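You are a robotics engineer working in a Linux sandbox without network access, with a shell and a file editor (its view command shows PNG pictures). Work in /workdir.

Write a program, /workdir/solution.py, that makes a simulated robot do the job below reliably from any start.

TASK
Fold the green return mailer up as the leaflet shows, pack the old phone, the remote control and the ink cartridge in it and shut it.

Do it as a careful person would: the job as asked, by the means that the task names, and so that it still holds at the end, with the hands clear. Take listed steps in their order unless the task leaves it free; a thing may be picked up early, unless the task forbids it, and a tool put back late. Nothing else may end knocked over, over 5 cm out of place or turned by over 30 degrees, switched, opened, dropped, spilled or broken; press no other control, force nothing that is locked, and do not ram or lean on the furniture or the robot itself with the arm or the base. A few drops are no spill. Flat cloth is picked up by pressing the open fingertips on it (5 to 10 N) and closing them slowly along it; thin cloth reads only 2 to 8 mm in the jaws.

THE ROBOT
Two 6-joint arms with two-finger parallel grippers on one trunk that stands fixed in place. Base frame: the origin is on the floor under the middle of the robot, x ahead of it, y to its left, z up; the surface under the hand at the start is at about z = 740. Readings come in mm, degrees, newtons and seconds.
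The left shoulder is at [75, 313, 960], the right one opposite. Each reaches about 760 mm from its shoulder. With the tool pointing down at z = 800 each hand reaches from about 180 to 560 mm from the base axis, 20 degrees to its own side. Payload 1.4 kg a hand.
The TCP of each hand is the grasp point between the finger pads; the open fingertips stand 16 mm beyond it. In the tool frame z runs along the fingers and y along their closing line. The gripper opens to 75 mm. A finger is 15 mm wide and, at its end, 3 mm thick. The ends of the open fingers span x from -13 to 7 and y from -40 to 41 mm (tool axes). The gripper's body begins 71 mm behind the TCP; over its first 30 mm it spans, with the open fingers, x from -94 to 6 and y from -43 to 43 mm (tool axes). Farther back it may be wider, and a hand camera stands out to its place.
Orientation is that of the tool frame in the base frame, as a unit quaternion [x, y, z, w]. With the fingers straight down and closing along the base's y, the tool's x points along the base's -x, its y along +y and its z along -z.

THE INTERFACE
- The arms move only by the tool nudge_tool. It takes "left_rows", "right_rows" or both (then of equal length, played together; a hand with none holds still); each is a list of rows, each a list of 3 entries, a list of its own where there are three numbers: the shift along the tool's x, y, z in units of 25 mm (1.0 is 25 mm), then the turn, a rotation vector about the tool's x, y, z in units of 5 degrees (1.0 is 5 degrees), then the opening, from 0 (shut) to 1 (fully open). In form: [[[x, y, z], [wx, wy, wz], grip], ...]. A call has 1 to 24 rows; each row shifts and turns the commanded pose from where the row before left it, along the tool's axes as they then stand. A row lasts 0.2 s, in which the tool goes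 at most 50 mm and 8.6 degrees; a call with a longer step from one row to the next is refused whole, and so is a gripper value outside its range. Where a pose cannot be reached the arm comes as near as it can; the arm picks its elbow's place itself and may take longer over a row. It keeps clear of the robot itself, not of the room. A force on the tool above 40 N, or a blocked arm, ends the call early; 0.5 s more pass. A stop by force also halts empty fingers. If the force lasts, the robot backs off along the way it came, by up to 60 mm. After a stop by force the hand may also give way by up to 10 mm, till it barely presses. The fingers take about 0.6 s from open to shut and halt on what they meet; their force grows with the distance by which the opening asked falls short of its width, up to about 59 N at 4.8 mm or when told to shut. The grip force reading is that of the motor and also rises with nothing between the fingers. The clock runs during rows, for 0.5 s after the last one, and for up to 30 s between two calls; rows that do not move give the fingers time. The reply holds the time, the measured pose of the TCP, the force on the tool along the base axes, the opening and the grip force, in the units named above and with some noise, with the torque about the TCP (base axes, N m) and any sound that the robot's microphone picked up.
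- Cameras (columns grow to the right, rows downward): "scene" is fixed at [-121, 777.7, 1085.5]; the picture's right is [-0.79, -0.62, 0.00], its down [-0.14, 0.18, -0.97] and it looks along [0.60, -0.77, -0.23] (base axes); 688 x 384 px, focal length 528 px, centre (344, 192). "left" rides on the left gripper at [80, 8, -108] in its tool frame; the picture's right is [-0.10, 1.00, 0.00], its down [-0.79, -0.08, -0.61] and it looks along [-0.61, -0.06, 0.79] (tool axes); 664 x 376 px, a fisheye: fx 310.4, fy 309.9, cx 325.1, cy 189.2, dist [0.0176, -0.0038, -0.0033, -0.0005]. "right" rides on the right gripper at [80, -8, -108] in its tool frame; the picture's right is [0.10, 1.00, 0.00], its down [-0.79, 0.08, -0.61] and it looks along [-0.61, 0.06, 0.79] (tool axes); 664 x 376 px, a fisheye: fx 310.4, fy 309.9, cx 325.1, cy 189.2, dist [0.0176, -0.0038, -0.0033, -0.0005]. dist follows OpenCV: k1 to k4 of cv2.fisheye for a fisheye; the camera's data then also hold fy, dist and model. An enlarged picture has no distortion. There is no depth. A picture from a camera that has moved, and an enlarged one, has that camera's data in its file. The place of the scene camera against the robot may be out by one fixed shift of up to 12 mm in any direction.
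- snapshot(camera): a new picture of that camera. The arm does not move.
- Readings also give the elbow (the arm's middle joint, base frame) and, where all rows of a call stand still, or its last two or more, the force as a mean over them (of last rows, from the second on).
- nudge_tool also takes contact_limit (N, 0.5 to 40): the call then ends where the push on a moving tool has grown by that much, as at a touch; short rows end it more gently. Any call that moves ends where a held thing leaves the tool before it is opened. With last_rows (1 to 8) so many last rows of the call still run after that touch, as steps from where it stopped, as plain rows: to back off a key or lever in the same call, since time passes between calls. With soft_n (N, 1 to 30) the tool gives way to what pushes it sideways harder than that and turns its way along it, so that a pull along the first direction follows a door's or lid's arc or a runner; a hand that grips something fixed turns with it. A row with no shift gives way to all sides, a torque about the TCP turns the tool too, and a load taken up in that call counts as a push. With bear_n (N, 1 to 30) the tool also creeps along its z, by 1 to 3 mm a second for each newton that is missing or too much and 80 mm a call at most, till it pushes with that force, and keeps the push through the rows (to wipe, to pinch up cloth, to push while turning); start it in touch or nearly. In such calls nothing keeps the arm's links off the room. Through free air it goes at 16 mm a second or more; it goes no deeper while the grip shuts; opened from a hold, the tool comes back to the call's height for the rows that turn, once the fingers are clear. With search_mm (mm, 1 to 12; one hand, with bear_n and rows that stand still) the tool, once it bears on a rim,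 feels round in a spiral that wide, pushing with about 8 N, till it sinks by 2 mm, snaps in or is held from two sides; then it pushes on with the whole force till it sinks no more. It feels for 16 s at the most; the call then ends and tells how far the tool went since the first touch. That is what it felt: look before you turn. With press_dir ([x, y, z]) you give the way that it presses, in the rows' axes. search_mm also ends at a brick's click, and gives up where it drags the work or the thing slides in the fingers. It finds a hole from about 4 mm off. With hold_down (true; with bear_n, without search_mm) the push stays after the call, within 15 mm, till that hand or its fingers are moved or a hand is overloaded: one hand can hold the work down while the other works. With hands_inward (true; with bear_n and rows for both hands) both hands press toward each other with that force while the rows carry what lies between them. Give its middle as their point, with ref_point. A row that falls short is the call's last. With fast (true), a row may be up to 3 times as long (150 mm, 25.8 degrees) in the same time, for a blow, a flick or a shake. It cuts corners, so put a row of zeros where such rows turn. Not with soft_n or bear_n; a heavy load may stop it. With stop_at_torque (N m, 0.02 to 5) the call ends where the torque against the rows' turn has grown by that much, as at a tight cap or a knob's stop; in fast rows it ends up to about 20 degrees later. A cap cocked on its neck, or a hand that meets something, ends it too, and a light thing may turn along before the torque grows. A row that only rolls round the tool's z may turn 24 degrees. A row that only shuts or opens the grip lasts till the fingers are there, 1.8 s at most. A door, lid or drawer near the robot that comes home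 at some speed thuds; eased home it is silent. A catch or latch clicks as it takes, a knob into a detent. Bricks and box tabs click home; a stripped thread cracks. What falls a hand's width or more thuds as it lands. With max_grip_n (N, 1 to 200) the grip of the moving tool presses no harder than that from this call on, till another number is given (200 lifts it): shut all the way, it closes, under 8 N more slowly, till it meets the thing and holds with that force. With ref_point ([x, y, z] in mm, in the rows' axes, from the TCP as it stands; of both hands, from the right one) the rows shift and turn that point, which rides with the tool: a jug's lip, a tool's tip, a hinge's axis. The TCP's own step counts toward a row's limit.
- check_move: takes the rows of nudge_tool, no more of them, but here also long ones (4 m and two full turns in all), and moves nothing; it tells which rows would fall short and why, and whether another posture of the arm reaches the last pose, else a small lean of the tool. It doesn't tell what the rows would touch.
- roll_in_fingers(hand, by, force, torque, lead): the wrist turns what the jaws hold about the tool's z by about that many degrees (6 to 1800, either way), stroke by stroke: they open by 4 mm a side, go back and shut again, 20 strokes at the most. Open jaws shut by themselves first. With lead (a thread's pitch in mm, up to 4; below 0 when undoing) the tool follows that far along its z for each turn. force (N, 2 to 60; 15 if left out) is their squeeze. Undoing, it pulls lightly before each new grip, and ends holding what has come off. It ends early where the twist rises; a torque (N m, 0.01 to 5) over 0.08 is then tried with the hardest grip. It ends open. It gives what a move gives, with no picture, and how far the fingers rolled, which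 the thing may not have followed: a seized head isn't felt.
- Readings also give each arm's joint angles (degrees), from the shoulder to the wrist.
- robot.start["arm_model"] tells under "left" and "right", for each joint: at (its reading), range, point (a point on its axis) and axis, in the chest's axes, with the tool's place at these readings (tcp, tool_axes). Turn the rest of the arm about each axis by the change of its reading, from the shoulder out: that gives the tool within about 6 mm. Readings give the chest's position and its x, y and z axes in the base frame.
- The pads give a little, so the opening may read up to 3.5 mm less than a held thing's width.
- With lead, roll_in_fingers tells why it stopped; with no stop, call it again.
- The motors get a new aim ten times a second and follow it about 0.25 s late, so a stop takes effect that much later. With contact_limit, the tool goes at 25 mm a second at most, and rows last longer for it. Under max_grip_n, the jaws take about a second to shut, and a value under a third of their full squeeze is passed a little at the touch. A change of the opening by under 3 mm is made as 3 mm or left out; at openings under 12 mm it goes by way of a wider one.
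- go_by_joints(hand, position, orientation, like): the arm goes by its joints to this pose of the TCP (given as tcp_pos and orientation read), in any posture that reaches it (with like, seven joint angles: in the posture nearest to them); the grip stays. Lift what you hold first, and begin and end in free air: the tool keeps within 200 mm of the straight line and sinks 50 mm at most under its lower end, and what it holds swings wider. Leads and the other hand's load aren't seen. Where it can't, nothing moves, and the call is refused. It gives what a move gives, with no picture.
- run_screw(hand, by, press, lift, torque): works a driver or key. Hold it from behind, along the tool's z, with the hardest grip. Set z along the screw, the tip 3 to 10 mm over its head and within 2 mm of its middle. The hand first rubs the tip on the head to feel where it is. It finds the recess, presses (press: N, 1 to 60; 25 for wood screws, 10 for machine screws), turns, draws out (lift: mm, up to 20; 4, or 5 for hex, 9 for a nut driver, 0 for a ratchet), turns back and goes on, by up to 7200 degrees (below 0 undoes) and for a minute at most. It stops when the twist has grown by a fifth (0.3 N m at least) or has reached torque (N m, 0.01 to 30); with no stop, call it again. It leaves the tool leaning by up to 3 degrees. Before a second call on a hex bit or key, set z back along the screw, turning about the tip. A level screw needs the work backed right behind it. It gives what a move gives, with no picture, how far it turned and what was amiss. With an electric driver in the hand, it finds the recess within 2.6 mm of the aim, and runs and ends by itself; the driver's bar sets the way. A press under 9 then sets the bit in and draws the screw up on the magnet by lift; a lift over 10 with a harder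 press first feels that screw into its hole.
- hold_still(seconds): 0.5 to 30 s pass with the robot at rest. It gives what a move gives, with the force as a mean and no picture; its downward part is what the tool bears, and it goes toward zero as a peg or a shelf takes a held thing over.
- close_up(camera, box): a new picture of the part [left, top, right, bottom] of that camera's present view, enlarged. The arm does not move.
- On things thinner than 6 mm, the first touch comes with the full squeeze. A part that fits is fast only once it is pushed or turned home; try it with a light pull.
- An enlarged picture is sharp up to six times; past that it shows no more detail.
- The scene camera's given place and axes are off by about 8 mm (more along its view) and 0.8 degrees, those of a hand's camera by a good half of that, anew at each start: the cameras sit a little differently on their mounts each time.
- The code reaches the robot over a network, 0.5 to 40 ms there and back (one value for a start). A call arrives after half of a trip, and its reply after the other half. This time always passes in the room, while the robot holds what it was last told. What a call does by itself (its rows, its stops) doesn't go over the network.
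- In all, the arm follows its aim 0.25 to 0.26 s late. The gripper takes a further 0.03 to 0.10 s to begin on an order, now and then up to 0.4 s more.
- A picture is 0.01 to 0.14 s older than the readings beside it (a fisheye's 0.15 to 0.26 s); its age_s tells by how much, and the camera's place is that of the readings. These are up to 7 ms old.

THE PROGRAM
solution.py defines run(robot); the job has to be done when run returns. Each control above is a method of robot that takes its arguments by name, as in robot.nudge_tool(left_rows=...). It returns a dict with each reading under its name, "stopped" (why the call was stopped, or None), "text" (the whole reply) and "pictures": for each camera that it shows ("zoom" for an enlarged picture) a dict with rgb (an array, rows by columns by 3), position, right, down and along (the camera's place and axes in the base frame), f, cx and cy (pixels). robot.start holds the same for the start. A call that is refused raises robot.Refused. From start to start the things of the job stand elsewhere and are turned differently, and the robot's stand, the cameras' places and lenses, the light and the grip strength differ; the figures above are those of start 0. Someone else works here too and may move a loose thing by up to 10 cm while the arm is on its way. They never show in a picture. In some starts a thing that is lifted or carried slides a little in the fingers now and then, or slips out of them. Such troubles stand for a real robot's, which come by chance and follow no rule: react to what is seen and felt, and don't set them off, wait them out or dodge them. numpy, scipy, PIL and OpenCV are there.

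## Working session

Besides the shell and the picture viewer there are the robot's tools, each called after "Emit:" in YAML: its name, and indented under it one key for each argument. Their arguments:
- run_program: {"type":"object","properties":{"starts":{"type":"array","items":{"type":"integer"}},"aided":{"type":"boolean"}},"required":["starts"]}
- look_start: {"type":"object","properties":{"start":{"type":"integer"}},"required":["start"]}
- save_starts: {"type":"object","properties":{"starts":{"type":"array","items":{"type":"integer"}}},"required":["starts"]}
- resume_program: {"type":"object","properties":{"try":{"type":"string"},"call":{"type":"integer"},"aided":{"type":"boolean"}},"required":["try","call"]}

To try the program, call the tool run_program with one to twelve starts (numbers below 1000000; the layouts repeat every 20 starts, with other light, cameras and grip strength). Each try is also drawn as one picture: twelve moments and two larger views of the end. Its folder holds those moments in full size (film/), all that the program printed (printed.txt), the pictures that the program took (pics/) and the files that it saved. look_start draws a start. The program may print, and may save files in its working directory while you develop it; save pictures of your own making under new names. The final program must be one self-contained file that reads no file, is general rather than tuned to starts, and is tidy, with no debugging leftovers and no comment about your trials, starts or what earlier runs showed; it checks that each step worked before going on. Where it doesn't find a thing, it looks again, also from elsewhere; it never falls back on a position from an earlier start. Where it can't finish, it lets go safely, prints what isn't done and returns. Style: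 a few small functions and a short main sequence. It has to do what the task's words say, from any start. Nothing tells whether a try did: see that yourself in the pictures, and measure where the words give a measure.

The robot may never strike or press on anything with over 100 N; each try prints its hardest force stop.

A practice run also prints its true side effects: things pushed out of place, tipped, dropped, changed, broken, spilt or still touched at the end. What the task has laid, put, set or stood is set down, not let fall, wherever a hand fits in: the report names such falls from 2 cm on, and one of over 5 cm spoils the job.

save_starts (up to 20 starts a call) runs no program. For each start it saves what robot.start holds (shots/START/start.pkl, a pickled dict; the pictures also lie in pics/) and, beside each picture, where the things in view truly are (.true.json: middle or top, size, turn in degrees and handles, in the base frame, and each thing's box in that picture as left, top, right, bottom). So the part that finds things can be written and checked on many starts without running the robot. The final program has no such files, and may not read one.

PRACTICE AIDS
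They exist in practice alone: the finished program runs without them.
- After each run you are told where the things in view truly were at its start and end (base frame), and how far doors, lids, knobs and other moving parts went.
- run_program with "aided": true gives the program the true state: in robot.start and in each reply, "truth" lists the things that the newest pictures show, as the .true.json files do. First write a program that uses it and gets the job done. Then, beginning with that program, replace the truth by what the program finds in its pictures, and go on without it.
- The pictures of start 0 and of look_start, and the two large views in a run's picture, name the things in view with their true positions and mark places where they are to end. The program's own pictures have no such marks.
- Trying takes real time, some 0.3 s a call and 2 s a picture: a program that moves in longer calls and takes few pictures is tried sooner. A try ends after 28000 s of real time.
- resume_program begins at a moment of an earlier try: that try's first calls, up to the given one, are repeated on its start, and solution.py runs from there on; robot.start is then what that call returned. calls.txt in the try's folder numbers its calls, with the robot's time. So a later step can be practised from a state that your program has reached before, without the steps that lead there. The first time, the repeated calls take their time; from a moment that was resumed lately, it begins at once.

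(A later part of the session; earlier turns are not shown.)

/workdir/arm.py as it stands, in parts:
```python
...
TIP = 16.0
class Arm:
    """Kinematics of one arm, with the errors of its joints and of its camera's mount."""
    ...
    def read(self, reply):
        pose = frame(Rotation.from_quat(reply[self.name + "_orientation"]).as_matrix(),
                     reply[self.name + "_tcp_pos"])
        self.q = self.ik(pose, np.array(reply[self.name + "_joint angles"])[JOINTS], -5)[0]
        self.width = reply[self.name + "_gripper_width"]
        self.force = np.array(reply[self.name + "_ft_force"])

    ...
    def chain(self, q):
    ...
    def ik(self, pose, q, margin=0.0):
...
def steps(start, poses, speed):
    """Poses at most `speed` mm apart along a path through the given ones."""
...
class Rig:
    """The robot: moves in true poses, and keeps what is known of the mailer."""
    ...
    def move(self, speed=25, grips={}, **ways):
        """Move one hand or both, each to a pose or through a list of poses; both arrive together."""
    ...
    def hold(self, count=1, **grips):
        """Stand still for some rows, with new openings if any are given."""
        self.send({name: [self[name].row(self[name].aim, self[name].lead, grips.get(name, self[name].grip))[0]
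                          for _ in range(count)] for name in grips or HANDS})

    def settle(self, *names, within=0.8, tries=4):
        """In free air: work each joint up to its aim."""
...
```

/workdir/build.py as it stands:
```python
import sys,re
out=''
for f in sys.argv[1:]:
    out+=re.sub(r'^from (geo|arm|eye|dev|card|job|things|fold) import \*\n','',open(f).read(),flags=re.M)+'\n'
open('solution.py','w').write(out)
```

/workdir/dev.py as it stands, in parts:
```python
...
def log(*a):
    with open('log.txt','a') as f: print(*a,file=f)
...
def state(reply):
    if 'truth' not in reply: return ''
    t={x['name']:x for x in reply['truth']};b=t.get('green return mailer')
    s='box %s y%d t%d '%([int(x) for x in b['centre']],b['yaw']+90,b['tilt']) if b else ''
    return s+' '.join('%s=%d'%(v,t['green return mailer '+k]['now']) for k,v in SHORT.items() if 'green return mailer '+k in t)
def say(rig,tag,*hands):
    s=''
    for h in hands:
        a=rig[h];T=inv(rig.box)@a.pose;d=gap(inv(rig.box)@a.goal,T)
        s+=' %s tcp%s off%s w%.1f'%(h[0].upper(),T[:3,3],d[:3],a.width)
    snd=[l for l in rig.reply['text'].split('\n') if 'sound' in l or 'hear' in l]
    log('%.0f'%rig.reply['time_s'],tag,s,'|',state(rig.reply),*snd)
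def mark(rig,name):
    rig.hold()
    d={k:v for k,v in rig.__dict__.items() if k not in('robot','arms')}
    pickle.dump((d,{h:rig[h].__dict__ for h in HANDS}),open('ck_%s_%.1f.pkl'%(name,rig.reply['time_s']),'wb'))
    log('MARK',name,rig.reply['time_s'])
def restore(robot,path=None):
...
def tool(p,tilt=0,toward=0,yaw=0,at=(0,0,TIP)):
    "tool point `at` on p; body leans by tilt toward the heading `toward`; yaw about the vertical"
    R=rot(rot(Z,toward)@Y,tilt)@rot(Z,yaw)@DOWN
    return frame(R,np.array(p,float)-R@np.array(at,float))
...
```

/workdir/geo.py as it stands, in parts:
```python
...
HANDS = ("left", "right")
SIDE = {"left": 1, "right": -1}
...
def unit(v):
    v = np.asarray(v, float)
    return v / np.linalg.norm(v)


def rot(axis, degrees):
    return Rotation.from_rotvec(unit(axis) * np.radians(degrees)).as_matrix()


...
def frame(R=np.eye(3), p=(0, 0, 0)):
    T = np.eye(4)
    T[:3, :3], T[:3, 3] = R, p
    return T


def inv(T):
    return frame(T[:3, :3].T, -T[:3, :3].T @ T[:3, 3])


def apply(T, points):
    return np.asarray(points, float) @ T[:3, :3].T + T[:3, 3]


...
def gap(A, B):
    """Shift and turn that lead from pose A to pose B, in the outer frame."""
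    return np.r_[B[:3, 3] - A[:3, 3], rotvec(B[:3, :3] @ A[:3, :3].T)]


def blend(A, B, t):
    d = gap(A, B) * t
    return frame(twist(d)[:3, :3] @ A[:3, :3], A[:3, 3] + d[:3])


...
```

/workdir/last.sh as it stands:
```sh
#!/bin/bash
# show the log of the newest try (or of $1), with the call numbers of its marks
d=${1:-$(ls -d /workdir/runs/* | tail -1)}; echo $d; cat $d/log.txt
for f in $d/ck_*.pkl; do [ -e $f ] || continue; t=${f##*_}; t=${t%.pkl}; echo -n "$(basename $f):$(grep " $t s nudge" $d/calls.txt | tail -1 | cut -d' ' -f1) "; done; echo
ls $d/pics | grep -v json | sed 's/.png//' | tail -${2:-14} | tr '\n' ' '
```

```bash
cd /workdir; ./last.sh
```

```text
/workdir/runs/007_start5
box [-10.8  -2.3   0.    0.    0.   -0.6] res 3.426540246809408 [ 0.2  0.  -0.2  0.1  0.5  0.2 -0.2 -0. ]
MARK cal 54.8
60 above  L tcp[ 2.4 38.5 36.5] off[ 2.4 -1.5  0.5] w0.0 | box [303, 58, 741] y-2 t0 F=0 B=0 Lid=0 lfe=0 rfe=0 lbe=0 rbe=0 lo=0 lt=0 li=0 ro=0
64 above  L tcp[ 0.  40.  24.9] off[0.  0.  0.9] w0.0 | box [303, 58, 741] y-2 t0 F=0 B=0 Lid=0 lfe=0 rfe=0 lbe=0 rbe=0 lo=0 lt=0 li=0 ro=0
64 down 5  L tcp[-0.4 40.2 21.6] off[-0.4  0.2  0.6] w0.0 | box [303, 58, 741] y-2 t0 F=0 B=0 Lid=0 lfe=0 rfe=0 lbe=0 rbe=0 lo=0 lt=0 li=0 ro=0
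65 down 3  L tcp[ 0.3 39.4 19.1] off[ 0.3 -0.6  0.1] w0.0 | box [303, 58, 741] y-2 t0 F=0 B=0 Lid=0 lfe=0 rfe=0 lbe=0 rbe=0 lo=0 lt=0 li=0 ro=0
66 down 1  L tcp[ 0.3 39.3 18.8] off[ 0.3 -0.7  1.8] w0.0 | box [303, 58, 741] y-2 t0 F=0 B=0 Lid=0 lfe=0 rfe=0 lbe=0 rbe=0 lo=0 lt=0 li=0 ro=0
67 down -2  L tcp[ 0.3 39.1 18.6] off[ 0.3 -0.9  4.6] w0.0 | box [303, 58, 741] y-2 t0 F=0 B=0 Lid=0 lfe=0 rfe=0 lbe=0 rbe=0 lo=0 lt=0 li=0 ro=0
68 down -6  L tcp[ 0.2 39.1 18.4] off[ 0.2 -0.9  8.4] w0.0 | box [303, 58, 741] y-2 t0 F=0 B=0 Lid=0 lfe=0 rfe=0 lbe=0 rbe=0 lo=0 lt=0 li=0 ro=0
74 above  R tcp[  0.1 -40.1  36.2] off[ 0.1 -0.1  0.2] w0.0 | box [303, 58, 741] y-2 t0 F=0 B=0 rfe=0 lbe=0 rbe=0 lo=0 lt=0 li=0 ro=0 rt=0 ri=0
77 above  R tcp[ -0.4 -39.8  24.3] off[-0.4  0.2  0.3] w0.0 | box [303, 58, 741] y-2 t0 F=0 B=0 rfe=0 lbe=0 rbe=0 lo=0 lt=0 li=0 ro=0 rt=0 ri=0
78 down 5  R tcp[ -0.1 -40.4  21.7] off[-0.1 -0.4  0.7] w0.0 | box [303, 58, 741] y-2 t0 F=0 B=0 lfe=0 rfe=0 rbe=0 lo=0 lt=0 li=0 ro=0 rt=0 ri=0
79 down 3  R tcp[  1.2 -38.4  20.4] off[1.2 1.6 1.4] w0.0 | box [303, 58, 741] y-2 t0 F=0 B=0 rfe=0 lbe=0 rbe=0 lo=0 lt=0 li=0 ro=0 rt=0 ri=0
80 down 1  R tcp[  0.9 -38.4  19.9] off[0.9 1.6 2.9] w0.0 | box [303, 58, 741] y-2 t0 F=0 B=0 rfe=0 lbe=0 rbe=0 lo=0 lt=0 li=0 ro=0 rt=0 ri=0
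80 down -2  R tcp[  1.2 -38.4  19.8] off[1.2 1.6 5.8] w0.0 | box [303, 58, 741] y-2 t0 F=0 B=0 rfe=0 lbe=0 rbe=0 lo=0 lt=0 li=0 ro=0 rt=0 ri=0
81 down -6  R tcp[  1.2 -38.4  19.5] off[1.2 1.6 9.5] w0.0 | box [303, 58, 741] y-2 t0 F=0 B=0 rfe=0 lbe=0 rbe=0 lo=0 lt=0 li=0 ro=0 rt=0 ri=0
87 pin  L tcp[-6.7 42.9 18.9] off[-6.7  2.9  7.9] w0.0 | box [303, 58, 741] y-2 t0 F=0 B=0 lfe=0 rfe=0 lbe=0 rbe=0 lo=0 lt=0 ro=0 rt=0 ri=0
92 down  R tcp[  -5.  -234.1   30.9] off[-5.  -1.3  1.6] w74.9 | box [303, 58, 741] y-2 t0 F=0 B=0 lfe=0 rfe=0 lbe=0 rbe=0 lo=0 lt=0 ro=0 rt=0 ri=0
MARK edge 92.7
94 -254 -1  R tcp[  -4.5 -233.    30.7] off[-4.5 -6.2  1.3] w75.0 L tcp[-6.7 42.8 18.7] off[-6.7  2.8  7.7] w0.0 | box [303, 58, 741] y-2 t0 F=0 B=0 lfe=0 rfe=0 lbe=0 rbe=0 lo=0 lt=0 ro=0 rt=0 ri=0
95 -248 -1  R tcp[  -3.9 -231.7   29.7] off[ -3.9 -10.9   0.3] w75.0 L tcp[-6.7 42.8 18.7] off[-6.7  2.8  7.7] w0.0 | box [303, 58, 741] y-2 t0 F=0 B=0 lfe=0 rfe=0 lbe=0 rbe=0 lo=0 lt=0 ro=0 rt=0 ri=0
96 -242 0  R tcp[  -3.5 -230.5   28.9] off[ -3.5 -15.7  -1.4] w75.0 L tcp[-6.7 42.8 18.7] off[-6.7  2.8  7.7] w0.0 | box [303, 58, 741] y-2 t0 F=0 B=0 lfe=0 rfe=0 lbe=0 rbe=0 lo=0 lt=0 ro=0 rt=0 ri=0
97 -236 1  R tcp[  -3.5 -229.5   28.7] off[ -3.5 -20.7  -2.7] w75.0 L tcp[-6.7 42.8 18.7] off[-6.7  2.8  7.7] w0.0 | box [303, 57, 741] y-2 t0 F=0 B=0 lfe=0 rfe=0 lbe=0 rbe=0 lo=0 lt=0 ro=0 rt=0 ri=0
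98 -236 5  R tcp[  -1.2 -214.7   35.2] off[-1.2 -6.  -0.1] w75.0 L tcp[-6.7 42.8 18.7] off[-6.7  2.8  7.7] w0.0 | box [303, 58, 741] y-2 t0 F=0 B=0 lfe=0 rfe=0 lbe=0 rbe=0 lo=0 lt=0 ro=0 rt=0 ri=0
99 -236 10  R tcp[   2.2 -211.9   39.5] off[ 2.2 -3.1 -0.8] w75.0 L tcp[-6.7 42.8 18.7] off[-6.7  2.8  7.7] w0.0 | box [303, 58, 741] y-2 t0 F=0 B=0 lfe=0 rfe=0 lbe=0 rbe=0 lo=0 lt=0 ro=0 rt=0 ri=0
100 -234 20  R tcp[   3.2 -210.3   49.3] off[ 3.2 -3.5 -1. ] w75.0 L tcp[-6.7 42.8 18.7] off[-6.7  2.8  7.7] w0.0 | box [303, 58, 741] y-2 t0 F=0 B=0 lfe=0 rfe=0 lbe=0 rbe=0 lo=0 lt=0 ro=0 rt=0 ri=0
103 -225 40  R tcp[   2.9 -201.2   68.7] off[ 2.9 -3.4 -1.6] w75.0 L tcp[-6.7 42.8 18.7] off[-6.7  2.8  7.7] w0.0 | box [303, 58, 741] y-2 t0 F=0 B=0 lfe=0 rfe=0 lbe=0 rbe=0 lo=0 lt=0 ro=0 rt=0 ri=0
ck_cal_54.8.pkl:47 ck_edge_92.7.pkl:84 
022_left 025_left 030_right 033_right 037_right 040_right 044_right 048_right 051_right 054_scene 104_right 105_scene 109_right 110_scene 
```

```bash
cd /workdir; python3 - <<'EOF'
s=open('dev.py').read()
a=s.index('def say(');b=s.index('def mark(')
s=s[:a]+'''def say(rig,tag,*hands,at=(0,0,TIP)):
    s=''
    for h in hands:
        a=rig[h];p=apply(inv(rig.box)@a.pose,at);d=p-apply(inv(rig.box)@a.goal,at)
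        s+=' %s%s off%s w%.1f'%(h[0].upper(),p,d,a.width)
    snd=[l for l in rig.reply['text'].split('\\n') if 'sound' in l or 'hear' in l]
    st=state(rig.reply);old=getattr(say,'old',set());say.old=old_new=set(st.split(';'))
    log('%.0f'%rig.reply['time_s'],tag,s,'|',' '.join(x for x in st.split(';') if x not in old and not x.endswith('=0')),*snd)
'''+s[b:]
s=s.replace("'box %s y%d t%d '","'box %s y%d t%d;'").replace("return s+' '.join(","return s+';'.join(")
open('dev.py','w').write(s)
EOF
cat > exp.py <<'EOF'
def run(robot):
    rig=restore(robot);B=rig.box;at=(0,-37.5,TIP)
    for tilt in (25,12):
        def fin(v,z): return B@tool((0,v,z),tilt,-90,0,at=at)
        rig.move(right=[fin(-260,10),fin(-253,8)],speed=8)
        rig.move(right=fin(-252.5,4),speed=4);rig.settle('right');say(rig,'above','right',at=at)
        rig.move(right=fin(-252.5,0),speed=2);say(rig,'down','right',at=at)
        robot.snapshot(camera='right');robot.close_up(camera='right',box=[200,110,290,200])
        for v,z in((-246,0.5),(-241,1),(-240,3),(-240,5),(-240,7),(-240,10),(-238,20),(-230,40)):
            rig.move(right=fin(v,z),speed=3);say(rig,'%d %d'%(v,z),'right',at=at)
        robot.snapshot(camera='scene')
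        if state(rig.reply).count('=0')<8: break
        rig.move(right=fin(-265,40))
    mark(rig,'up')
EOF
python3 build.py geo.py arm.py eye.py dev.py exp.py
```

```text
(no output)
```

Emit:
resume_program:
  try: "007_start5"
  call: 84
  aided: true

```text
start 5: the program ran to its end; ended at 123 s after 35 calls; force stops 0; side effects: return box is still touched; picture: runs/008_start5/film.png
truly, at the start (base frame, mm): green return mailer middle [303.0, 58.0, 741.0], turned -92.0 degrees; old phone middle [527.0, -242.0, 748.0], turned -64.0 degrees; green return mailer inside top [307.0, 57.0, 743.0], turned -92.0 degrees; remote control middle [517.0, 308.0, 748.0], turned -3.0 degrees; ink cartridge middle [599.0, 212.0, 748.0], turned -90.0 degrees; green return mailer right wall top middle [297.0, -117.0, 741.0], turned to 0.0 degrees (shut 90.0, open 0.0); green return mailer right outer wall middle [298.0, -77.0, 741.0], turned to -0.0 degrees (shut 90.0, open 0.0); green return mailer right inner wall middle [295.0, -156.0, 741.0], turned to 0.0 degrees (shut 90.0, open 0.0); green return mailer right back ear middle [390.0, -66.0, 741.0], turned to 0.0 degrees (shut 90.0, open 0.0); green return mailer right front ear middle [207.0, -59.0, 741.0], turned to -0.0 degrees (shut 90.0, open 0.0); green return mailer right lid wing middle [483.0, -63.0, 741.0], turned to 0.0 degrees (shut 90.0, open 0.0); green return mailer back wall middle [397.0, 54.0, 741.0], turned to -0.0 degrees (shut 90.0, open 0.0); green return mailer front wall middle [211.0, 61.0, 741.0], turned to -0.0 degrees (shut 90.0, open 0.0); green return mailer lid middle [488.0, 51.0, 741.0], turned to -0.0 degrees (shut 90.0, open 0.0); green return mailer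 left inner wall middle [311.0, 271.0, 741.0], turned to 0.0 degrees (shut 90.0, open 0.0); green return mailer left back ear middle [399.0, 174.0, 741.0], turned to 0.0 degrees (shut 90.0, open 0.0)
truly, at the end (base frame, mm): green return mailer middle [303.0, 57.0, 741.0], turned -92.0 degrees; old phone middle [527.0, -242.0, 748.0], turned -64.0 degrees; green return mailer inside top [307.0, 57.0, 743.0], turned -92.0 degrees; remote control middle [517.0, 308.0, 748.0], turned -3.0 degrees; ink cartridge middle [599.0, 212.0, 748.0], turned -90.0 degrees; green return mailer right inner wall middle [295.0, -156.0, 742.0], turned to -0.0 degrees (shut 90.0, open 0.0); green return mailer right wall top middle [297.0, -117.0, 742.0], turned to -0.1 degrees (shut 90.0, open 0.0); green return mailer left outer wall middle [308.0, 192.0, 741.0], turned to 0.0 degrees (shut 90.0, open 0.0); green return mailer front wall middle [211.0, 61.0, 741.0], turned to 0.0 degrees (shut 90.0, open 0.0); green return mailer back wall middle [397.0, 54.0, 741.0], turned to 0.0 degrees (shut 90.0, open 0.0); green return mailer left front ear middle [216.0, 181.0, 742.0], turned to 0.0 degrees (shut 90.0, open 0.0); green return mailer right outer wall middle [298.0, -77.0, 742.0], turned to 0.1 degrees (shut 90.0, open 0.0); green return mailer left back ear middle [399.0, 174.0, 742.0], turned to 0.0 degrees (shut 90.0, open 0.0); green return mailer left wall top middle [310.0, 232.0, 742.0], turned to -0.0 degrees (shut 90.0, open 0.0); green return mailer right front ear middle [207.0, -59.0, 742.0], turned to 0.0 degrees (shut 90.0, open 0.0); green return mailer right back ear middle [390.0, -66.0, 742.0], turned to 0.0 degrees (shut 90.0, open 0.0)
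truly, parts that move: green return mailer right wall top turns from 90 (shut) to 0 (open) degrees: 0 at the start, -0.1 to 6.4 on the way, -0.1 at the end; green return mailer right outer wall turns from 90 (shut) to 0 (open) degrees: -0 at the start, -0 to 8.9 on the way, 0.1 at the end; green return mailer right inner wall turns from 90 (shut) to 0 (open) degrees: 0 at the start, 0 to 5.8 on the way, -0 at the end; green return mailer right back ear turns from 90 (shut) to 0 (open) degrees: 0 at the start, 0 to 0 on the way, 0 at the end; green return mailer right front ear turns from 90 (shut) to 0 (open) degrees: -0 at the start, -0 to -0 on the way, 0 at the end; green return mailer right lid wing turns from 90 (shut) to 0 (open) degrees: 0 at the start, 0 to 0 on the way, 0 at the end; green return mailer back wall turns from 90 (shut) to 0 (open) degrees: -0 at the start, -0 to -0 on the way, 0 at the end; green return mailer front wall turns from 90 (shut) to 0 (open) degrees: -0 at the start, -0 to -0 on the way, 0 at the end
```

```bash
cd /workdir; ./last.sh
```

```text
/workdir/runs/008_start5
restored /workdir/runs/007_start5/ck_edge_92.7.pkl 0.5
95 above  R[  -0.7 -252.1    4.1] off[-0.7  0.4  0.1] w75.0 | box [303, 58, 741] y-2 t0
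96 down  R[  -2.8 -252.8    0.7] off[-2.8 -0.3  0.7] w74.9 | 
97 -246 0  R[  -2.5 -252.2    1.1] off[-2.5 -6.2  0.6] w75.0 | 
98 -241 1  R[  -2.4 -251.6    1. ] off[ -2.4 -10.6  -0. ] w75.0 | box [303, 57, 741] y-2 t0
99 -240 3  R[  -2.8 -247.2    2.3] off[-2.8 -7.2 -0.7] w75.0 | 
100 -240 5  R[  -2.6 -247.1    2.8] off[-2.6 -7.1 -2.2] w75.0 | 
100 -240 7  R[  -2.5 -246.9    5. ] off[-2.5 -6.9 -2. ] w75.0 | 
101 -240 10  R[  -2.5 -247.     7.3] off[-2.5 -7.  -2.7] w75.0 | ro=1
102 -238 20  R[   4.  -242.8   18.8] off[ 4.  -4.8 -1.2] w75.0 | 
105 -230 40  R[   3.1 -234.7   38.9] off[ 3.1 -4.7 -1.1] w75.0 | 
111 above  R[   0.5 -253.6    3.4] off[ 0.5 -1.1 -0.6] w75.0 | 
112 down  R[  -2.1 -254.7    0.1] off[-2.1 -2.2  0.1] w74.9 | 
114 -246 0  R[  -2.4 -252.5    0.3] off[-2.4 -6.5 -0.2] w75.0 | 
115 -241 1  R[  -2.5 -250.9    0.5] off[-2.5 -9.9 -0.5] w75.0 | 
115 -240 3  R[  -2.4 -247.     1.7] off[-2.4 -7.  -1.3] w75.0 | 
116 -240 5  R[  -1.9 -246.4    5.5] off[-1.9 -6.4  0.5] w75.0 | ro=1
117 -240 7  R[  -2.  -246.3    7. ] off[-2.  -6.3 -0. ] w75.0 | ro=2
118 -240 10  R[  -1.9 -246.5    9.6] off[-1.9 -6.5 -0.4] w75.0 | rt=1
119 -238 20  R[  -2.  -245.4   19.3] off[-2.  -7.4 -0.7] w75.0 | ro=5 rt=2 ri=2
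121 -230 40  R[  -2.3 -240.9   38.1] off[ -2.3 -10.9  -1.9] w75.0 | ro=8 rt=6 ri=5
MARK up 122.9
ck_up_122.9.pkl:119 
104_right 105_zoom 116_scene 126_right 127_zoom 137_scene 
```

```bash
cd /workdir; cat > exp.py <<'EOF'
def run(robot):
    rig=restore(robot);B=rig.box;at=(0,37.5,TIP)
    def fin(u,z,tilt=0): return B@tool((u,-50,z),tilt,180,90,at=at)
    rig.move(right=[B@tool((0,-262,60),0,0,0),fin(-133,30,6)],left=[B@tool((0,40,30)),B@tool((-10,70,20),20,90,0)]);rig.settle('left')
    rig.move(left=B@tool((-10,70,-8),20,90,0),speed=4)
    mark(rig,'front')
    for tilt,push,top in ((6,14,30),(6,14,60),(6,14,90)):
        rig.move(right=fin(-133,5,tilt),speed=8);rig.settle('right');say(rig,'above','right',at=at)
        rig.move(right=fin(-133,0,tilt),speed=2);say(rig,'down','right',at=at)
        rig.move(right=fin(-129.7+push,1,tilt),speed=3);say(rig,'push','right',at=at)
        def arc(a): 
            r=73.2-push;return fin(-56.5-r*np.cos(np.radians(a))+0,1+73*np.sin(np.radians(a))-push*np.sin(np.radians(a)),tilt)
        for a in range(10,top+1,10):
            rig.move(right=[arc(a-5),arc(a)],speed=4);say(rig,'arc %d'%a,'right',at=at)
        robot.snapshot(camera='scene')
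        rig.move(right=fin(-140,80,tilt),speed=15);say(rig,'away')
        rig.hold(10);say(rig,'later')
        t={x['name']:x for x in rig.reply['truth']}
        if t['green return mailer front wall']['now']>3: break
    mark(rig,'up')
EOF
python3 build.py geo.py arm.py eye.py dev.py exp.py
```

```text
(no output)
```

Emit:
resume_program:
  try: "007_start5"
  call: 84
  aided: true

```text
start 5: the program crashed; ended at 96 s after 1 calls; force stops 0; side effects: none; picture: runs/009_start5/film.png
truly, at the start (base frame, mm): green return mailer middle [303.0, 58.0, 741.0], turned -92.0 degrees; old phone middle [527.0, -242.0, 748.0], turned -64.0 degrees; green return mailer inside top [307.0, 57.0, 743.0], turned -92.0 degrees; remote control middle [517.0, 308.0, 748.0], turned -3.0 degrees; ink cartridge middle [599.0, 212.0, 748.0], turned -90.0 degrees; green return mailer right wall top middle [297.0, -117.0, 741.0], turned to 0.0 degrees (shut 90.0, open 0.0); green return mailer right outer wall middle [298.0, -77.0, 741.0], turned to -0.0 degrees (shut 90.0, open 0.0); green return mailer right inner wall middle [295.0, -156.0, 741.0], turned to 0.0 degrees (shut 90.0, open 0.0); green return mailer right back ear middle [390.0, -66.0, 741.0], turned to 0.0 degrees (shut 90.0, open 0.0); green return mailer right front ear middle [207.0, -59.0, 741.0], turned to -0.0 degrees (shut 90.0, open 0.0); green return mailer right lid wing middle [483.0, -63.0, 741.0], turned to 0.0 degrees (shut 90.0, open 0.0); green return mailer back wall middle [397.0, 54.0, 741.0], turned to -0.0 degrees (shut 90.0, open 0.0); green return mailer front wall middle [211.0, 61.0, 741.0], turned to -0.0 degrees (shut 90.0, open 0.0); green return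 mailer lid middle [488.0, 51.0, 741.0], turned to -0.0 degrees (shut 90.0, open 0.0); green return mailer left inner wall middle [311.0, 271.0, 741.0], turned to 0.0 degrees (shut 90.0, open 0.0); green return mailer left back ear middle [399.0, 174.0, 741.0], turned to 0.0 degrees (shut 90.0, open 0.0)
truly, at the end (base frame, mm): green return mailer middle [303.0, 58.0, 741.0], turned -92.0 degrees; old phone middle [527.0, -242.0, 748.0], turned -64.0 degrees; green return mailer inside top [307.0, 57.0, 743.0], turned -92.0 degrees; remote control middle [517.0, 308.0, 748.0], turned -3.0 degrees; ink cartridge middle [599.0, 212.0, 748.0], turned -90.0 degrees; green return mailer right front ear middle [207.0, -59.0, 742.0], turned to 0.0 degrees (shut 90.0, open 0.0); green return mailer left outer wall middle [308.0, 192.0, 742.0], turned to 0.0 degrees (shut 90.0, open 0.0); green return mailer right outer wall middle [298.0, -77.0, 742.0], turned to 0.0 degrees (shut 90.0, open 0.0); green return mailer right wall top middle [297.0, -117.0, 742.0], turned to -0.0 degrees (shut 90.0, open 0.0); green return mailer left front ear middle [216.0, 181.0, 742.0], turned to 0.0 degrees (shut 90.0, open 0.0); green return mailer front wall middle [211.0, 61.0, 742.0], turned to 0.0 degrees (shut 90.0, open 0.0); green return mailer left wall top middle [310.0, 232.0, 742.0], turned to -0.0 degrees (shut 90.0, open 0.0); green return mailer left back ear middle [399.0, 174.0, 742.0], turned to 0.0 degrees (shut 90.0, open 0.0); green return mailer right inner wall middle [295.0, -156.0, 742.0], turned to -0.0 degrees (shut 90.0, open 0.0); green return mailer back wall middle [397.0, 54.0, 742.0], turned to 0.0 degrees (shut 90.0, open 0.0); green return mailer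 left inner wall middle [311.0, 271.0, 742.0], turned to -0.0 degrees (shut 90.0, open 0.0)
truly, parts that move: green return mailer right wall top turns from 90 (shut) to 0 (open) degrees: 0 at the start, 0 to 0 on the way, -0 at the end; green return mailer right outer wall turns from 90 (shut) to 0 (open) degrees: -0 at the start, -0 to -0 on the way, 0 at the end; green return mailer right inner wall turns from 90 (shut) to 0 (open) degrees: 0 at the start, 0 to 0 on the way, -0 at the end; green return mailer right back ear turns from 90 (shut) to 0 (open) degrees: 0 at the start, 0 to 0 on the way, 0 at the end; green return mailer right front ear turns from 90 (shut) to 0 (open) degrees: -0 at the start, -0 to -0 on the way, 0 at the end; green return mailer right lid wing turns from 90 (shut) to 0 (open) degrees: 0 at the start, 0 to 0 on the way, 0 at the end; green return mailer back wall turns from 90 (shut) to 0 (open) degrees: -0 at the start, -0 to -0 on the way, 0 at the end; green return mailer front wall turns from 90 (shut) to 0 (open) degrees: -0 at the start, -0 to -0 on the way, 0 at the end
Traceback (most recent call last):
  File "solution.py", line 522, in run
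    rig.move(right=[B@tool((0,-262,60),0,0,0),fin(-133,30,6)],left=[B@tool((0,40,30)),B@tool((-10,70,20),20,90,0)]);rig.settle('left')
    ~~~~~~~~^^^^^^^^^^^^^^^^^^^^^^^^^^^^^^^^^^^^^^^^^^^^^^^^^^^^^^^^^^^^^^^^^^^^^^^^^^^^^^^^^^^^^^^^^^^^^^^^^^^^^^^
  File "solution.py", line 275, in move
    self.play(paths, grips)
    ~~~~~~~~~^^^^^^^^^^^^^^
  File "solution.py", line 263, in play
    self.send(rows)
    ~~~~~~~~~^^^^^^
  File "solution.py", line 241, in send
    raise Failed("a move was cut short: " + reply["text"])
<run_path>.Failed: a move was cut short: time_s: 96.0
left_tcp_pos: [295.3, 121.8, 776.6]
left_orientation: [0.012, 0.994, -0.112, 0.011]
left_ft_force: [5.0, -1.8, -2.8]
left_torque: [0.1, 0.04, 0.08]
left_gripper_width: 0.0
left_grip_force: 43.7
left_joint angles: [27.3, 24.9, 0.0, 126.3, 21.8, 79.2, 26.6]
left_elbow: [176.9, 239.9, 1198.9]
right_tcp_pos: [224.5, -44.0, 793.1]
right_orientation: [-0.491, 0.87, -0.01, 0.041]
right_ft_force: [-3.0, -5.6, 0.8]
right_torque: [0.09, 0.05, -0.06]
right_gripper_width: 75.0
right_grip_force: 0.0
right_joint angles: [59.1, 26.7, 0.0, 116.5, 33.2, 93.3, 0.0]
right_elbow: [130.8, -181.1, 1196.0]
right hand out of reach, approached as far as the arm can: row 14 (row 14: the arm would meet the robot's body; short by 18.0 mm and 7.0 degrees)
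left joints allow a turn about the tool's z of: [80.0, -70.0]
right joints allow a turn about the tool's z of: [120.0, 0.0]
chest position: [0.0, 0.1, 960.0]
chest axes: [[1.0, 0.0, 0.0], [0.0, 1.0, 0.0], [0.0, 0.0, 1.0]]
```

```bash
cd /workdir; ./last.sh
```

```text
/workdir/runs/009_start5
restored /workdir/runs/007_start5/ck_edge_92.7.pkl 0.5

ls: cannot access '/workdir/runs/009_start5/pics': No such file or directory
```

```bash
cd /workdir
cat > exp.py <<'EOF'
def run(robot):
    rig=Rig(robot);rng=np.random.default_rng(0)
    rig.move(left=tool((330,200,850)),right=tool((330,-200,850)),speed=40,grips={'left':0,'right':0})
    def rows(h,path,g):
        A=rig[h].command;out=[]
        for T in path:
            d=gap(A,T);b=A[:3,:3].T;out.append([(b@d[:3]/25).tolist(),(b@d[3:]/5).tolist(),g]);A=T
        return out
    t=time.time()
    for g in(0,1):
        L=[tool((330,150-6*i,800)) for i in range(24)];R=[tool((330,-150+6*i,800)) for i in range(24)]
        r=robot.check_move(left_rows=rows('left',L,g),right_rows=rows('right',R,g))
        log(r.keys(),r['text'],time.time()-t)
    L=[tool((260-6*i,100,760)) for i in range(24)]
    r=robot.check_move(left_rows=rows('left',L,1));log(r['text'],time.time()-t)
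EOF
python3 build.py geo.py arm.py eye.py dev.py exp.py
```

```text
(no output)
```

Emit:
run_program:
  starts: [5]
  aided: true

```text
start 5: the program ran to its end; ended at 3 s after 4 calls; force stops 0; side effects: none; picture: runs/010_start5/film.png
truly, at the start (base frame, mm): green return mailer middle [303.0, 58.0, 741.0], turned -92.0 degrees; old phone middle [527.0, -242.0, 748.0], turned -64.0 degrees; green return mailer inside top [307.0, 57.0, 743.0], turned -92.0 degrees; remote control middle [517.0, 308.0, 748.0], turned -3.0 degrees; ink cartridge middle [599.0, 212.0, 748.0], turned -90.0 degrees; green return mailer right wall top middle [297.0, -117.0, 741.0], turned to 0.0 degrees (shut 90.0, open 0.0); green return mailer right outer wall middle [298.0, -77.0, 741.0], turned to -0.0 degrees (shut 90.0, open 0.0); green return mailer right inner wall middle [295.0, -156.0, 741.0], turned to 0.0 degrees (shut 90.0, open 0.0); green return mailer right back ear middle [390.0, -66.0, 741.0], turned to 0.0 degrees (shut 90.0, open 0.0); green return mailer right front ear middle [207.0, -59.0, 741.0], turned to -0.0 degrees (shut 90.0, open 0.0); green return mailer right lid wing middle [483.0, -63.0, 741.0], turned to 0.0 degrees (shut 90.0, open 0.0); green return mailer back wall middle [397.0, 54.0, 741.0], turned to -0.0 degrees (shut 90.0, open 0.0); green return mailer front wall middle [211.0, 61.0, 741.0], turned to -0.0 degrees (shut 90.0, open 0.0); green return mailer lid middle [488.0, 51.0, 741.0], turned to -0.0 degrees (shut 90.0, open 0.0); green return mailer left inner wall middle [311.0, 271.0, 741.0], turned to 0.0 degrees (shut 90.0, open 0.0); green return mailer left back ear middle [399.0, 174.0,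 741.0], turned to 0.0 degrees (shut 90.0, open 0.0)
truly, at the end (base frame, mm): green return mailer middle [303.0, 58.0, 741.0], turned -92.0 degrees; old phone middle [527.0, -242.0, 748.0], turned -64.0 degrees; green return mailer inside top [307.0, 57.0, 743.0], turned -92.0 degrees; remote control middle [517.0, 308.0, 748.0], turned -3.0 degrees; ink cartridge middle [599.0, 212.0, 748.0], turned -90.0 degrees; green return mailer left outer wall middle [308.0, 192.0, 741.0], turned to -0.0 degrees (shut 90.0, open 0.0); green return mailer left wall top middle [310.0, 232.0, 741.0], turned to 0.0 degrees (shut 90.0, open 0.0); green return mailer right inner wall middle [295.0, -156.0, 741.0], turned to 0.0 degrees (shut 90.0, open 0.0); green return mailer left back ear middle [399.0, 174.0, 741.0], turned to 0.0 degrees (shut 90.0, open 0.0); green return mailer left inner wall middle [311.0, 271.0, 741.0], turned to 0.0 degrees (shut 90.0, open 0.0); green return mailer right wall top middle [297.0, -117.0, 741.0], turned to 0.0 degrees (shut 90.0, open 0.0); green return mailer left front ear middle [216.0, 181.0, 741.0], turned to -0.0 degrees (shut 90.0, open 0.0); green return mailer right outer wall middle [298.0, -77.0, 741.0], turned to -0.0 degrees (shut 90.0, open 0.0); green return mailer right back ear middle [390.0, -66.0, 741.0], turned to 0.0 degrees (shut 90.0, open 0.0); green return mailer back wall middle [397.0, 54.0, 741.0], turned to -0.0 degrees (shut 90.0, open 0.0); green return mailer left lid wing middle [491.0, 165.0, 741.0], turned to 0.0 degrees (shut 90.0, open 0.0)
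truly, parts that move: green return mailer right wall top turns from 90 (shut) to 0 (open) degrees: 0 at the start, 0 to 0 on the way, 0 at the end; green return mailer right outer wall turns from 90 (shut) to 0 (open) degrees: -0 at the start, -0 to -0 on the way, -0 at the end; green return mailer right inner wall turns from 90 (shut) to 0 (open) degrees: 0 at the start, 0 to 0 on the way, 0 at the end; green return mailer right back ear turns from 90 (shut) to 0 (open) degrees: 0 at the start, 0 to 0 on the way, 0 at the end; green return mailer right front ear turns from 90 (shut) to 0 (open) degrees: -0 at the start, -0 to -0 on the way, -0 at the end; green return mailer right lid wing turns from 90 (shut) to 0 (open) degrees: 0 at the start, 0 to 0 on the way, 0 at the end; green return mailer back wall turns from 90 (shut) to 0 (open) degrees: -0 at the start, -0 to -0 on the way, -0 at the end; green return mailer front wall turns from 90 (shut) to 0 (open) degrees: -0 at the start, -0 to -0 on the way, -0 at the end
```

```bash
cd /workdir; ./last.sh
```

```text
/workdir/runs/010_start5
dict_keys(['stopped', 'text', 'every row is in reach', 'truth', 'pictures']) every row is in reach 0.08993387222290039
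dict_keys(['stopped', 'text', 'every row is in reach', 'truth', 'pictures']) every row is in reach 0.18304109573364258
left hand would fall short: row 17, 18, 19, 20, 21, 22, 23, 24 (row 17: the arm would meet the robot's body; short by 8.0 mm and 0.0 degrees; no clear posture reaches the last pose from here) 0.2820584774017334

000_left 000_right 000_scene 
```

```bash
cd /workdir; cat > exp.py <<'EOF'
import re
def run(robot):
    rig=Rig(robot);rng=np.random.default_rng(0);data=[]
    def rows(h,path,g):
        A=rig[h].command;out=[]
        for T in path:
            d=gap(A,T);b=A[:3,:3].T;out.append([(b@d[:3]/25).tolist(),(b@d[3:]/5).tolist(),g]);A=T
        return out
    def feas(h,path,q=None):
        q=rig[h].q if q is None else q;Q=[]
        for T in path:
            q,m=rig[h].ik(T,q,3)
            if m>0.3: return None
            Q.append(q)
        return Q
    def rand(h,p):
        s=SIDE[h];return tool(p,rng.uniform(0,50),s*rng.uniform(-30,200),s*rng.uniform(-140,70))
    def probe(h,A,Bp):
        o=HANDS[h=='left']
        pre=steps(rig[h].command,[A],1e9);pre=[blend(rig[h].command,A,t) for t in(.25,.5,.75,1)]
        path=pre+[blend(A,Bp,(i+1)/20) for i in range(20)]
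        Q=feas(h,path)
        if Q is None: return False
        r=robot.check_move(**{h+'_rows':rows(h,path,rig[h].grip)})
        m=re.search(r'\(row (\d+): (.*?); short by ([\d.]+)',r['text'])
        data.append(dict(h=h,Q=Q,other=rig[o].aim+rig[o].lead,otherq=rig[o].q,g=(rig[h].grip,rig[o].grip),row=int(m[1]) if m else None,why=m[2] if m else None,short=float(m[3]) if m else 0))
        return True
    rig.move(left=tool((350,250,880)),right=tool((350,-350,880)),speed=40)
    n=0
    while n<250:
        p=np.array([rng.uniform(250,300),rng.uniform(-60,250),rng.uniform(745,900)]);A=rand('left',p)
        n+=probe('left',A,frame(p=(-170,0,0))@A)
    for k in range(30):
        g=float(k%2);go=float(k//2%2)
        rig.move(left=tool((330,300,880)),speed=40,grips={'left':g})
        while True:
            p=np.array([rng.uniform(290,380),rng.uniform(-60,0),rng.uniform(800,860)]);T=rand('right',p)
            if apply(T,[(95,0,-115),(0,0,-200)])[:,0].min()>220 and apply(T,[(95,0,-115),(-94,0,-50)])[:,2].min()>790 and feas('right',steps(rig['right'].command,[T],20)): break
        try: rig.move(right=T,speed=40,grips={'right':go})
        except Failed: continue
        n=0
        while n<40:
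            e=p+rng.uniform(-50,50,3);A=rand('left',e);a=rng.uniform(50,130);d=rot(Z,a)@X*200
            if apply(A,[(95,0,-115),(0,0,-200)])[:,0].min()<200: continue
            n+=probe('left',frame(p=d)@A,A)
    pickle.dump((robot.start,data),open('probe.pkl','wb'))
EOF
python3 build.py geo.py arm.py eye.py dev.py exp.py
```

```text
(no output)
```

Emit:
run_program:
  starts: [12]

```text
start 12: the program ran to its end; ended at 166 s after 1512 calls; force stops 0; side effects: none; picture: runs/011_start12/film.png
truly, at the start (base frame, mm): green return mailer middle [249.0, 7.0, 741.0], turned -91.0 degrees; old phone middle [491.0, -282.0, 748.0], turned 36.0 degrees; green return mailer inside top [253.0, 7.0, 743.0], turned -91.0 degrees; remote control middle [571.0, 182.0, 748.0], turned -111.0 degrees; ink cartridge middle [495.0, 278.0, 748.0], turned 58.0 degrees; green return mailer left inner wall middle [252.0, 221.0, 741.0], turned to 0.0 degrees (shut 90.0, open 0.0); green return mailer right back ear middle [338.0, -114.0, 741.0], turned to 0.0 degrees (shut 90.0, open 0.0); green return mailer left wall top middle [252.0, 182.0, 741.0], turned to 0.0 degrees (shut 90.0, open 0.0); green return mailer right outer wall middle [246.0, -128.0, 741.0], turned to -0.0 degrees (shut 90.0, open 0.0); green return mailer left back ear middle [342.0, 126.0, 741.0], turned to 0.0 degrees (shut 90.0, open 0.0); green return mailer right wall top middle [245.0, -167.0, 741.0], turned to 0.0 degrees (shut 90.0, open 0.0); green return mailer left outer wall middle [251.0, 142.0, 741.0], turned to -0.0 degrees (shut 90.0, open 0.0); green return mailer right inner wall middle [245.0, -207.0, 741.0], turned to 0.0 degrees (shut 90.0, open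 0.0); green return mailer left lid wing middle [434.0, 118.0, 741.0], turned to 0.0 degrees (shut 90.0, open 0.0); green return mailer right lid wing middle [430.0, -110.0, 741.0], turned to 0.0 degrees (shut 90.0, open 0.0); green return mailer back wall middle [342.0, 6.0, 741.0], turned to -0.0 degrees (shut 90.0, open 0.0)
truly, at the end (base frame, mm): green return mailer middle [249.0, 7.0, 741.0], turned -91.0 degrees; old phone middle [491.0, -282.0, 748.0], turned 36.0 degrees; green return mailer inside top [253.0, 7.0, 743.0], turned -91.0 degrees; remote control middle [571.0, 182.0, 748.0], turned -111.0 degrees; ink cartridge middle [495.0, 278.0, 748.0], turned 58.0 degrees; green return mailer back wall middle [342.0, 6.0, 741.0], turned to -0.0 degrees (shut 90.0, open 0.0); green return mailer lid middle [433.0, 4.0, 741.0], turned to -0.0 degrees (shut 90.0, open 0.0); green return mailer right back ear middle [338.0, -114.0, 741.0], turned to 0.0 degrees (shut 90.0, open 0.0); green return mailer right lid wing middle [430.0, -110.0, 741.0], turned to 0.0 degrees (shut 90.0, open 0.0); green return mailer left back ear middle [342.0, 126.0, 741.0], turned to 0.0 degrees (shut 90.0, open 0.0); green return mailer right outer wall middle [246.0, -128.0, 741.0], turned to -0.0 degrees (shut 90.0, open 0.0); green return mailer left lid wing middle [434.0, 118.0, 741.0], turned to 0.0 degrees (shut 90.0, open 0.0); green return mailer left inner wall middle [252.0, 221.0, 741.0], turned to 0.0 degrees (shut 90.0, open 0.0); green return mailer tuck flap middle [521.0, 3.0, 741.0], turned to -0.0 degrees (shut 90.0, open 0.0); green return mailer right wall top middle [245.0, -167.0, 741.0], turned to 0.0 degrees (shut 90.0, open 0.0); green return mailer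 left wall top middle [252.0, 182.0, 741.0], turned to 0.0 degrees (shut 90.0, open 0.0)
truly, parts that move: green return mailer left inner wall turns from 90 (shut) to 0 (open) degrees: 0 at the start, 0 to 0 on the way, 0 at the end; green return mailer right back ear turns from 90 (shut) to 0 (open) degrees: 0 at the start, 0 to 0 on the way, 0 at the end; green return mailer left wall top turns from 90 (shut) to 0 (open) degrees: 0 at the start, 0 to 0 on the way, 0 at the end; green return mailer right outer wall turns from 90 (shut) to 0 (open) degrees: -0 at the start, -0 to -0 on the way, -0 at the end; green return mailer left back ear turns from 90 (shut) to 0 (open) degrees: 0 at the start, 0 to 0 on the way, 0 at the end; green return mailer right wall top turns from 90 (shut) to 0 (open) degrees: 0 at the start, 0 to 0 on the way, 0 at the end; green return mailer left outer wall turns from 90 (shut) to 0 (open) degrees: -0 at the start, -0 to -0 on the way, -0 at the end; green return mailer right inner wall turns from 90 (shut) to 0 (open) degrees: 0 at the start, 0 to 0 on the way, 0 at the end
```

```bash
cd /workdir; python3 - <<'EOF'
import pickle,collections,glob
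s,d=pickle.load(open(glob.glob('runs/*12/probe.pkl')[0],'rb'))
print(collections.Counter((x['why']) for x in d[:250]));print(collections.Counter((x['why']) for x in d[250:]))
print(sorted(collections.Counter(x['row'] or 0 for x in d[250:]).items()))
print([x['short'] for x in d[250:290]])
EOF
```

```text
Counter({"the arm would meet the robot's body": 218, None: 32})
Counter({'the arm would meet the other arm': 881, None: 267, "the arm would meet the robot's body": 52})
[(0, 267), (3, 25), (4, 105), (5, 22), (6, 22), (7, 28), (8, 41), (9, 37), (10, 35), (11, 47), (12, 39), (13, 45), (14, 45), (15, 37), (16, 57), (17, 49), (18, 50), (19, 38), (20, 52), (21, 50), (22, 37), (23, 41), (24, 31)]
[8.0, 8.0, 14.0, 6.0, 27.0, 0, 55.0, 4.0, 10.0, 11.0, 11.0, 10.0, 16.0, 4.0, 12.0, 9.0, 53.0, 13.0, 54.0, 4.0, 4.0, 50.0, 7.0, 7.0, 7.0, 60.0, 11.0, 8.0, 5.0, 0, 5.0, 12.0, 10.0, 6.0, 4.0, 12.0, 4.0, 6.0, 9.0, 44.0]
```

```bash
cd /workdir; cat > fitcol.py <<'EOF'
from eye import *
import pickle,glob
from scipy.optimize import least_squares
np.set_printoptions(precision=1,suppress=True,linewidth=200)
s,D=pickle.load(open(glob.glob('runs/*12/probe.pkl')[0],'rb'))
A={h:Arm(s,h) for h in HANDS}
def frames(h,q):
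    T,P,ax=A[h].chain(q)
    side=ax[3]; down=T[:3,2]; rad=ax[4]*(1 if h=='left' else -1)
    c=P[4]+rad*((P[5]-P[4])@rad)   # on joint 5's axis, under the roll axis
    w=P[3]+side*((c-P[3])@side); e=P[2]+side*((c-P[2])@side)
    link5=frame(np.c_[rad,np.cross(down,rad),down],c)
    up=np.cross(side,rad); link4=frame(np.c_[rad,side,-up],c)
    f=unit(w-e); fore=frame(np.c_[f,side,np.cross(f,side)],w)
    return np.array([T,link5,link4,fore])
# capsules: link, a, b, radius
CAP=[(0,(95,0,-115),(95,0,-115),18),(0,(-5,0,5),(-5,0,-50),8),(0,(-20,0,-20),(-80,0,-55),10),(0,(-38,0,-95),(-38,0,-125),40),
     (1,(0,0,0),(0,0,30),30),(2,(40,0,0),(75,0,0),30),(2,(0,0,-70),(0,0,-70),35),(3,(-40,0,0),(-200,0,15),30),(0,(20,0,-115),(80,0,-115),5)]
X0=np.array([[*a,*b,r] for _,a,b,r in CAP],float);LK=np.array([c[0] for c in CAP])
def caps(F,g,P,sgn):
    P=np.broadcast_to(P,(len(F),)+P.shape).copy();LKK=np.r_[LK,0,0]
    P=np.concatenate([P,P[:,1:3]*[1,-1,1,1,-1,1,1]],1)
    for k,sg in((1,1),(2,1),(-2,-1),(-1,-1)): P[:,k,1]+=sg*37.5*g;P[:,k,4]+=sg*37.5*g
    T=F[:,LKK]
    f=lambda p:np.einsum('nkij,nkj->nki',T[...,:3,:3],p)+T[...,:3,3]
    return f(P[...,:3]),f(P[...,3:6]),P[...,6]
def segd(a,b,c,d):
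    u=b-a;v=d-c;w=a-c;uu=(u*u).sum(-1)+1e-6;vv=(v*v).sum(-1)+1e-6;uv=(u*v).sum(-1);uw=(u*w).sum(-1);vw=(v*w).sum(-1)
    s=np.clip((uv*vw-vv*uw)/(uu*vv-uv**2+1e-6),0,1);t=np.clip((uv*s+vw)/vv,0,1);s=np.clip((uv*t-uw)/uu,0,1)
    return np.linalg.norm(w+s[...,None]*u-t[...,None]*v,axis=-1)
S=[]
for x in D:
    if x['row'] is None: S.append((x,len(x['Q'])-1,0))
    elif x['row']>5:
        S.append((x,x['row']-2,0));S.append((x,x['row']-1,1 if 'other' in x['why'] else 2))
FL=np.array([frames('left',x['Q'][i]) for x,i,k in S]);FR=np.array([frames('right',x['other']) for x,i,k in S])
kind=np.array([k for _,_,k in S]);gl=np.array([x['g'][0] for x,_,_ in S]);gr=np.array([x['g'][1] for x,_,_ in S])
def clear(x,full=False):
    P=x[:-3].reshape(-1,7);a,b,r=caps(FL,gl,P,1);c,d,q=caps(FR,gr,P,-1)
    m=segd(a[:,:,None],b[:,:,None],c[:,None],d[:,None])-r[:,:,None]-q[:,None]
    pts=a[:,:,None]+(b-a)[:,:,None]*np.linspace(0,1,5)[:,None]
    dx=pts[...,0]-x[-3];dz=np.maximum(pts[...,2]-x[-2],x[-1]-pts[...,2])
    ped=(np.where((dx>0)&(dz>0),np.hypot(dx,dz),np.maximum(dx,dz)).min(2)-r)
    if full: return m,ped
    return m.min((1,2)),ped.min(1)
x0=np.r_[X0.ravel(),140,900,800]
def res(x):
    m,p=clear(x)
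    return np.r_[np.where(kind==0,np.minimum(np.minimum(m,p)-1,0),np.where(kind==1,np.maximum(m+1,0),np.maximum(p+1,0))),(x-x0)*0.06]
if __name__=='__main__':
    x=least_squares(res,x0,loss='soft_l1',f_scale=3,max_nfev=40).x
    r=res(x)[:len(S)];print(x[:-3].reshape(-1,7),x[-3:]);print(len(r),np.percentile(np.abs(r[kind==1]),[50,80,95,99]),np.percentile(np.abs(r[kind==2]),[50,80,95,99]),np.percentile(np.abs(r[kind==0]),[50,80,95,99]))
    m,p=clear(x,True);k=m[kind==1].reshape((kind==1).sum(),-1).argmin(1);n=m.shape[1]
    print(np.bincount(np.r_[k//n,k%n]),np.bincount(p[kind==2].argmin(1)));np.save('col.npy',x)
EOF
time python3 fitcol.py
```

```text
[[  91.6   -0.6 -132.6   91.9    0.2 -114.2    3.5]
 [   8.2    1.3   12.9    6.4   22.4  -66.1    0.2]
 [ -34.3    0.4   -6.9  -98.8   19.9  -67.7    1.1]
 [ -32.9  -34.5  -95.2  -41.1    7.9 -120.1    1.6]
 [ -13.8    1.2    8.3   15.3   -0.7    9.2   29.4]
 [  69.8   -0.3   26.9   72.9    0.6   -7.5   29.1]
 [   1.5    9.   -73.7   -0.5   14.8  -86.     1.5]
 [  11.4   -0.7   -7.2 -177.5    9.2   90.3   45. ]
 [   9.3   -5.7 -114.5   97.6    5.4 -123.9    0.5]] [163.8 869.5 794.9]
2267 [ 0.   1.1  5.7 15.4] [ 0.   0.9 10.4 24.5] [0.  0.7 3.8 6.8]
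[ 84   9  45  16 181 912   1 209  52  13  40] [ 1 68  1  0  0  0  0  0  0 98 35]
real	2m16.705s
user	1m54.570s
sys	0m25.297s
```

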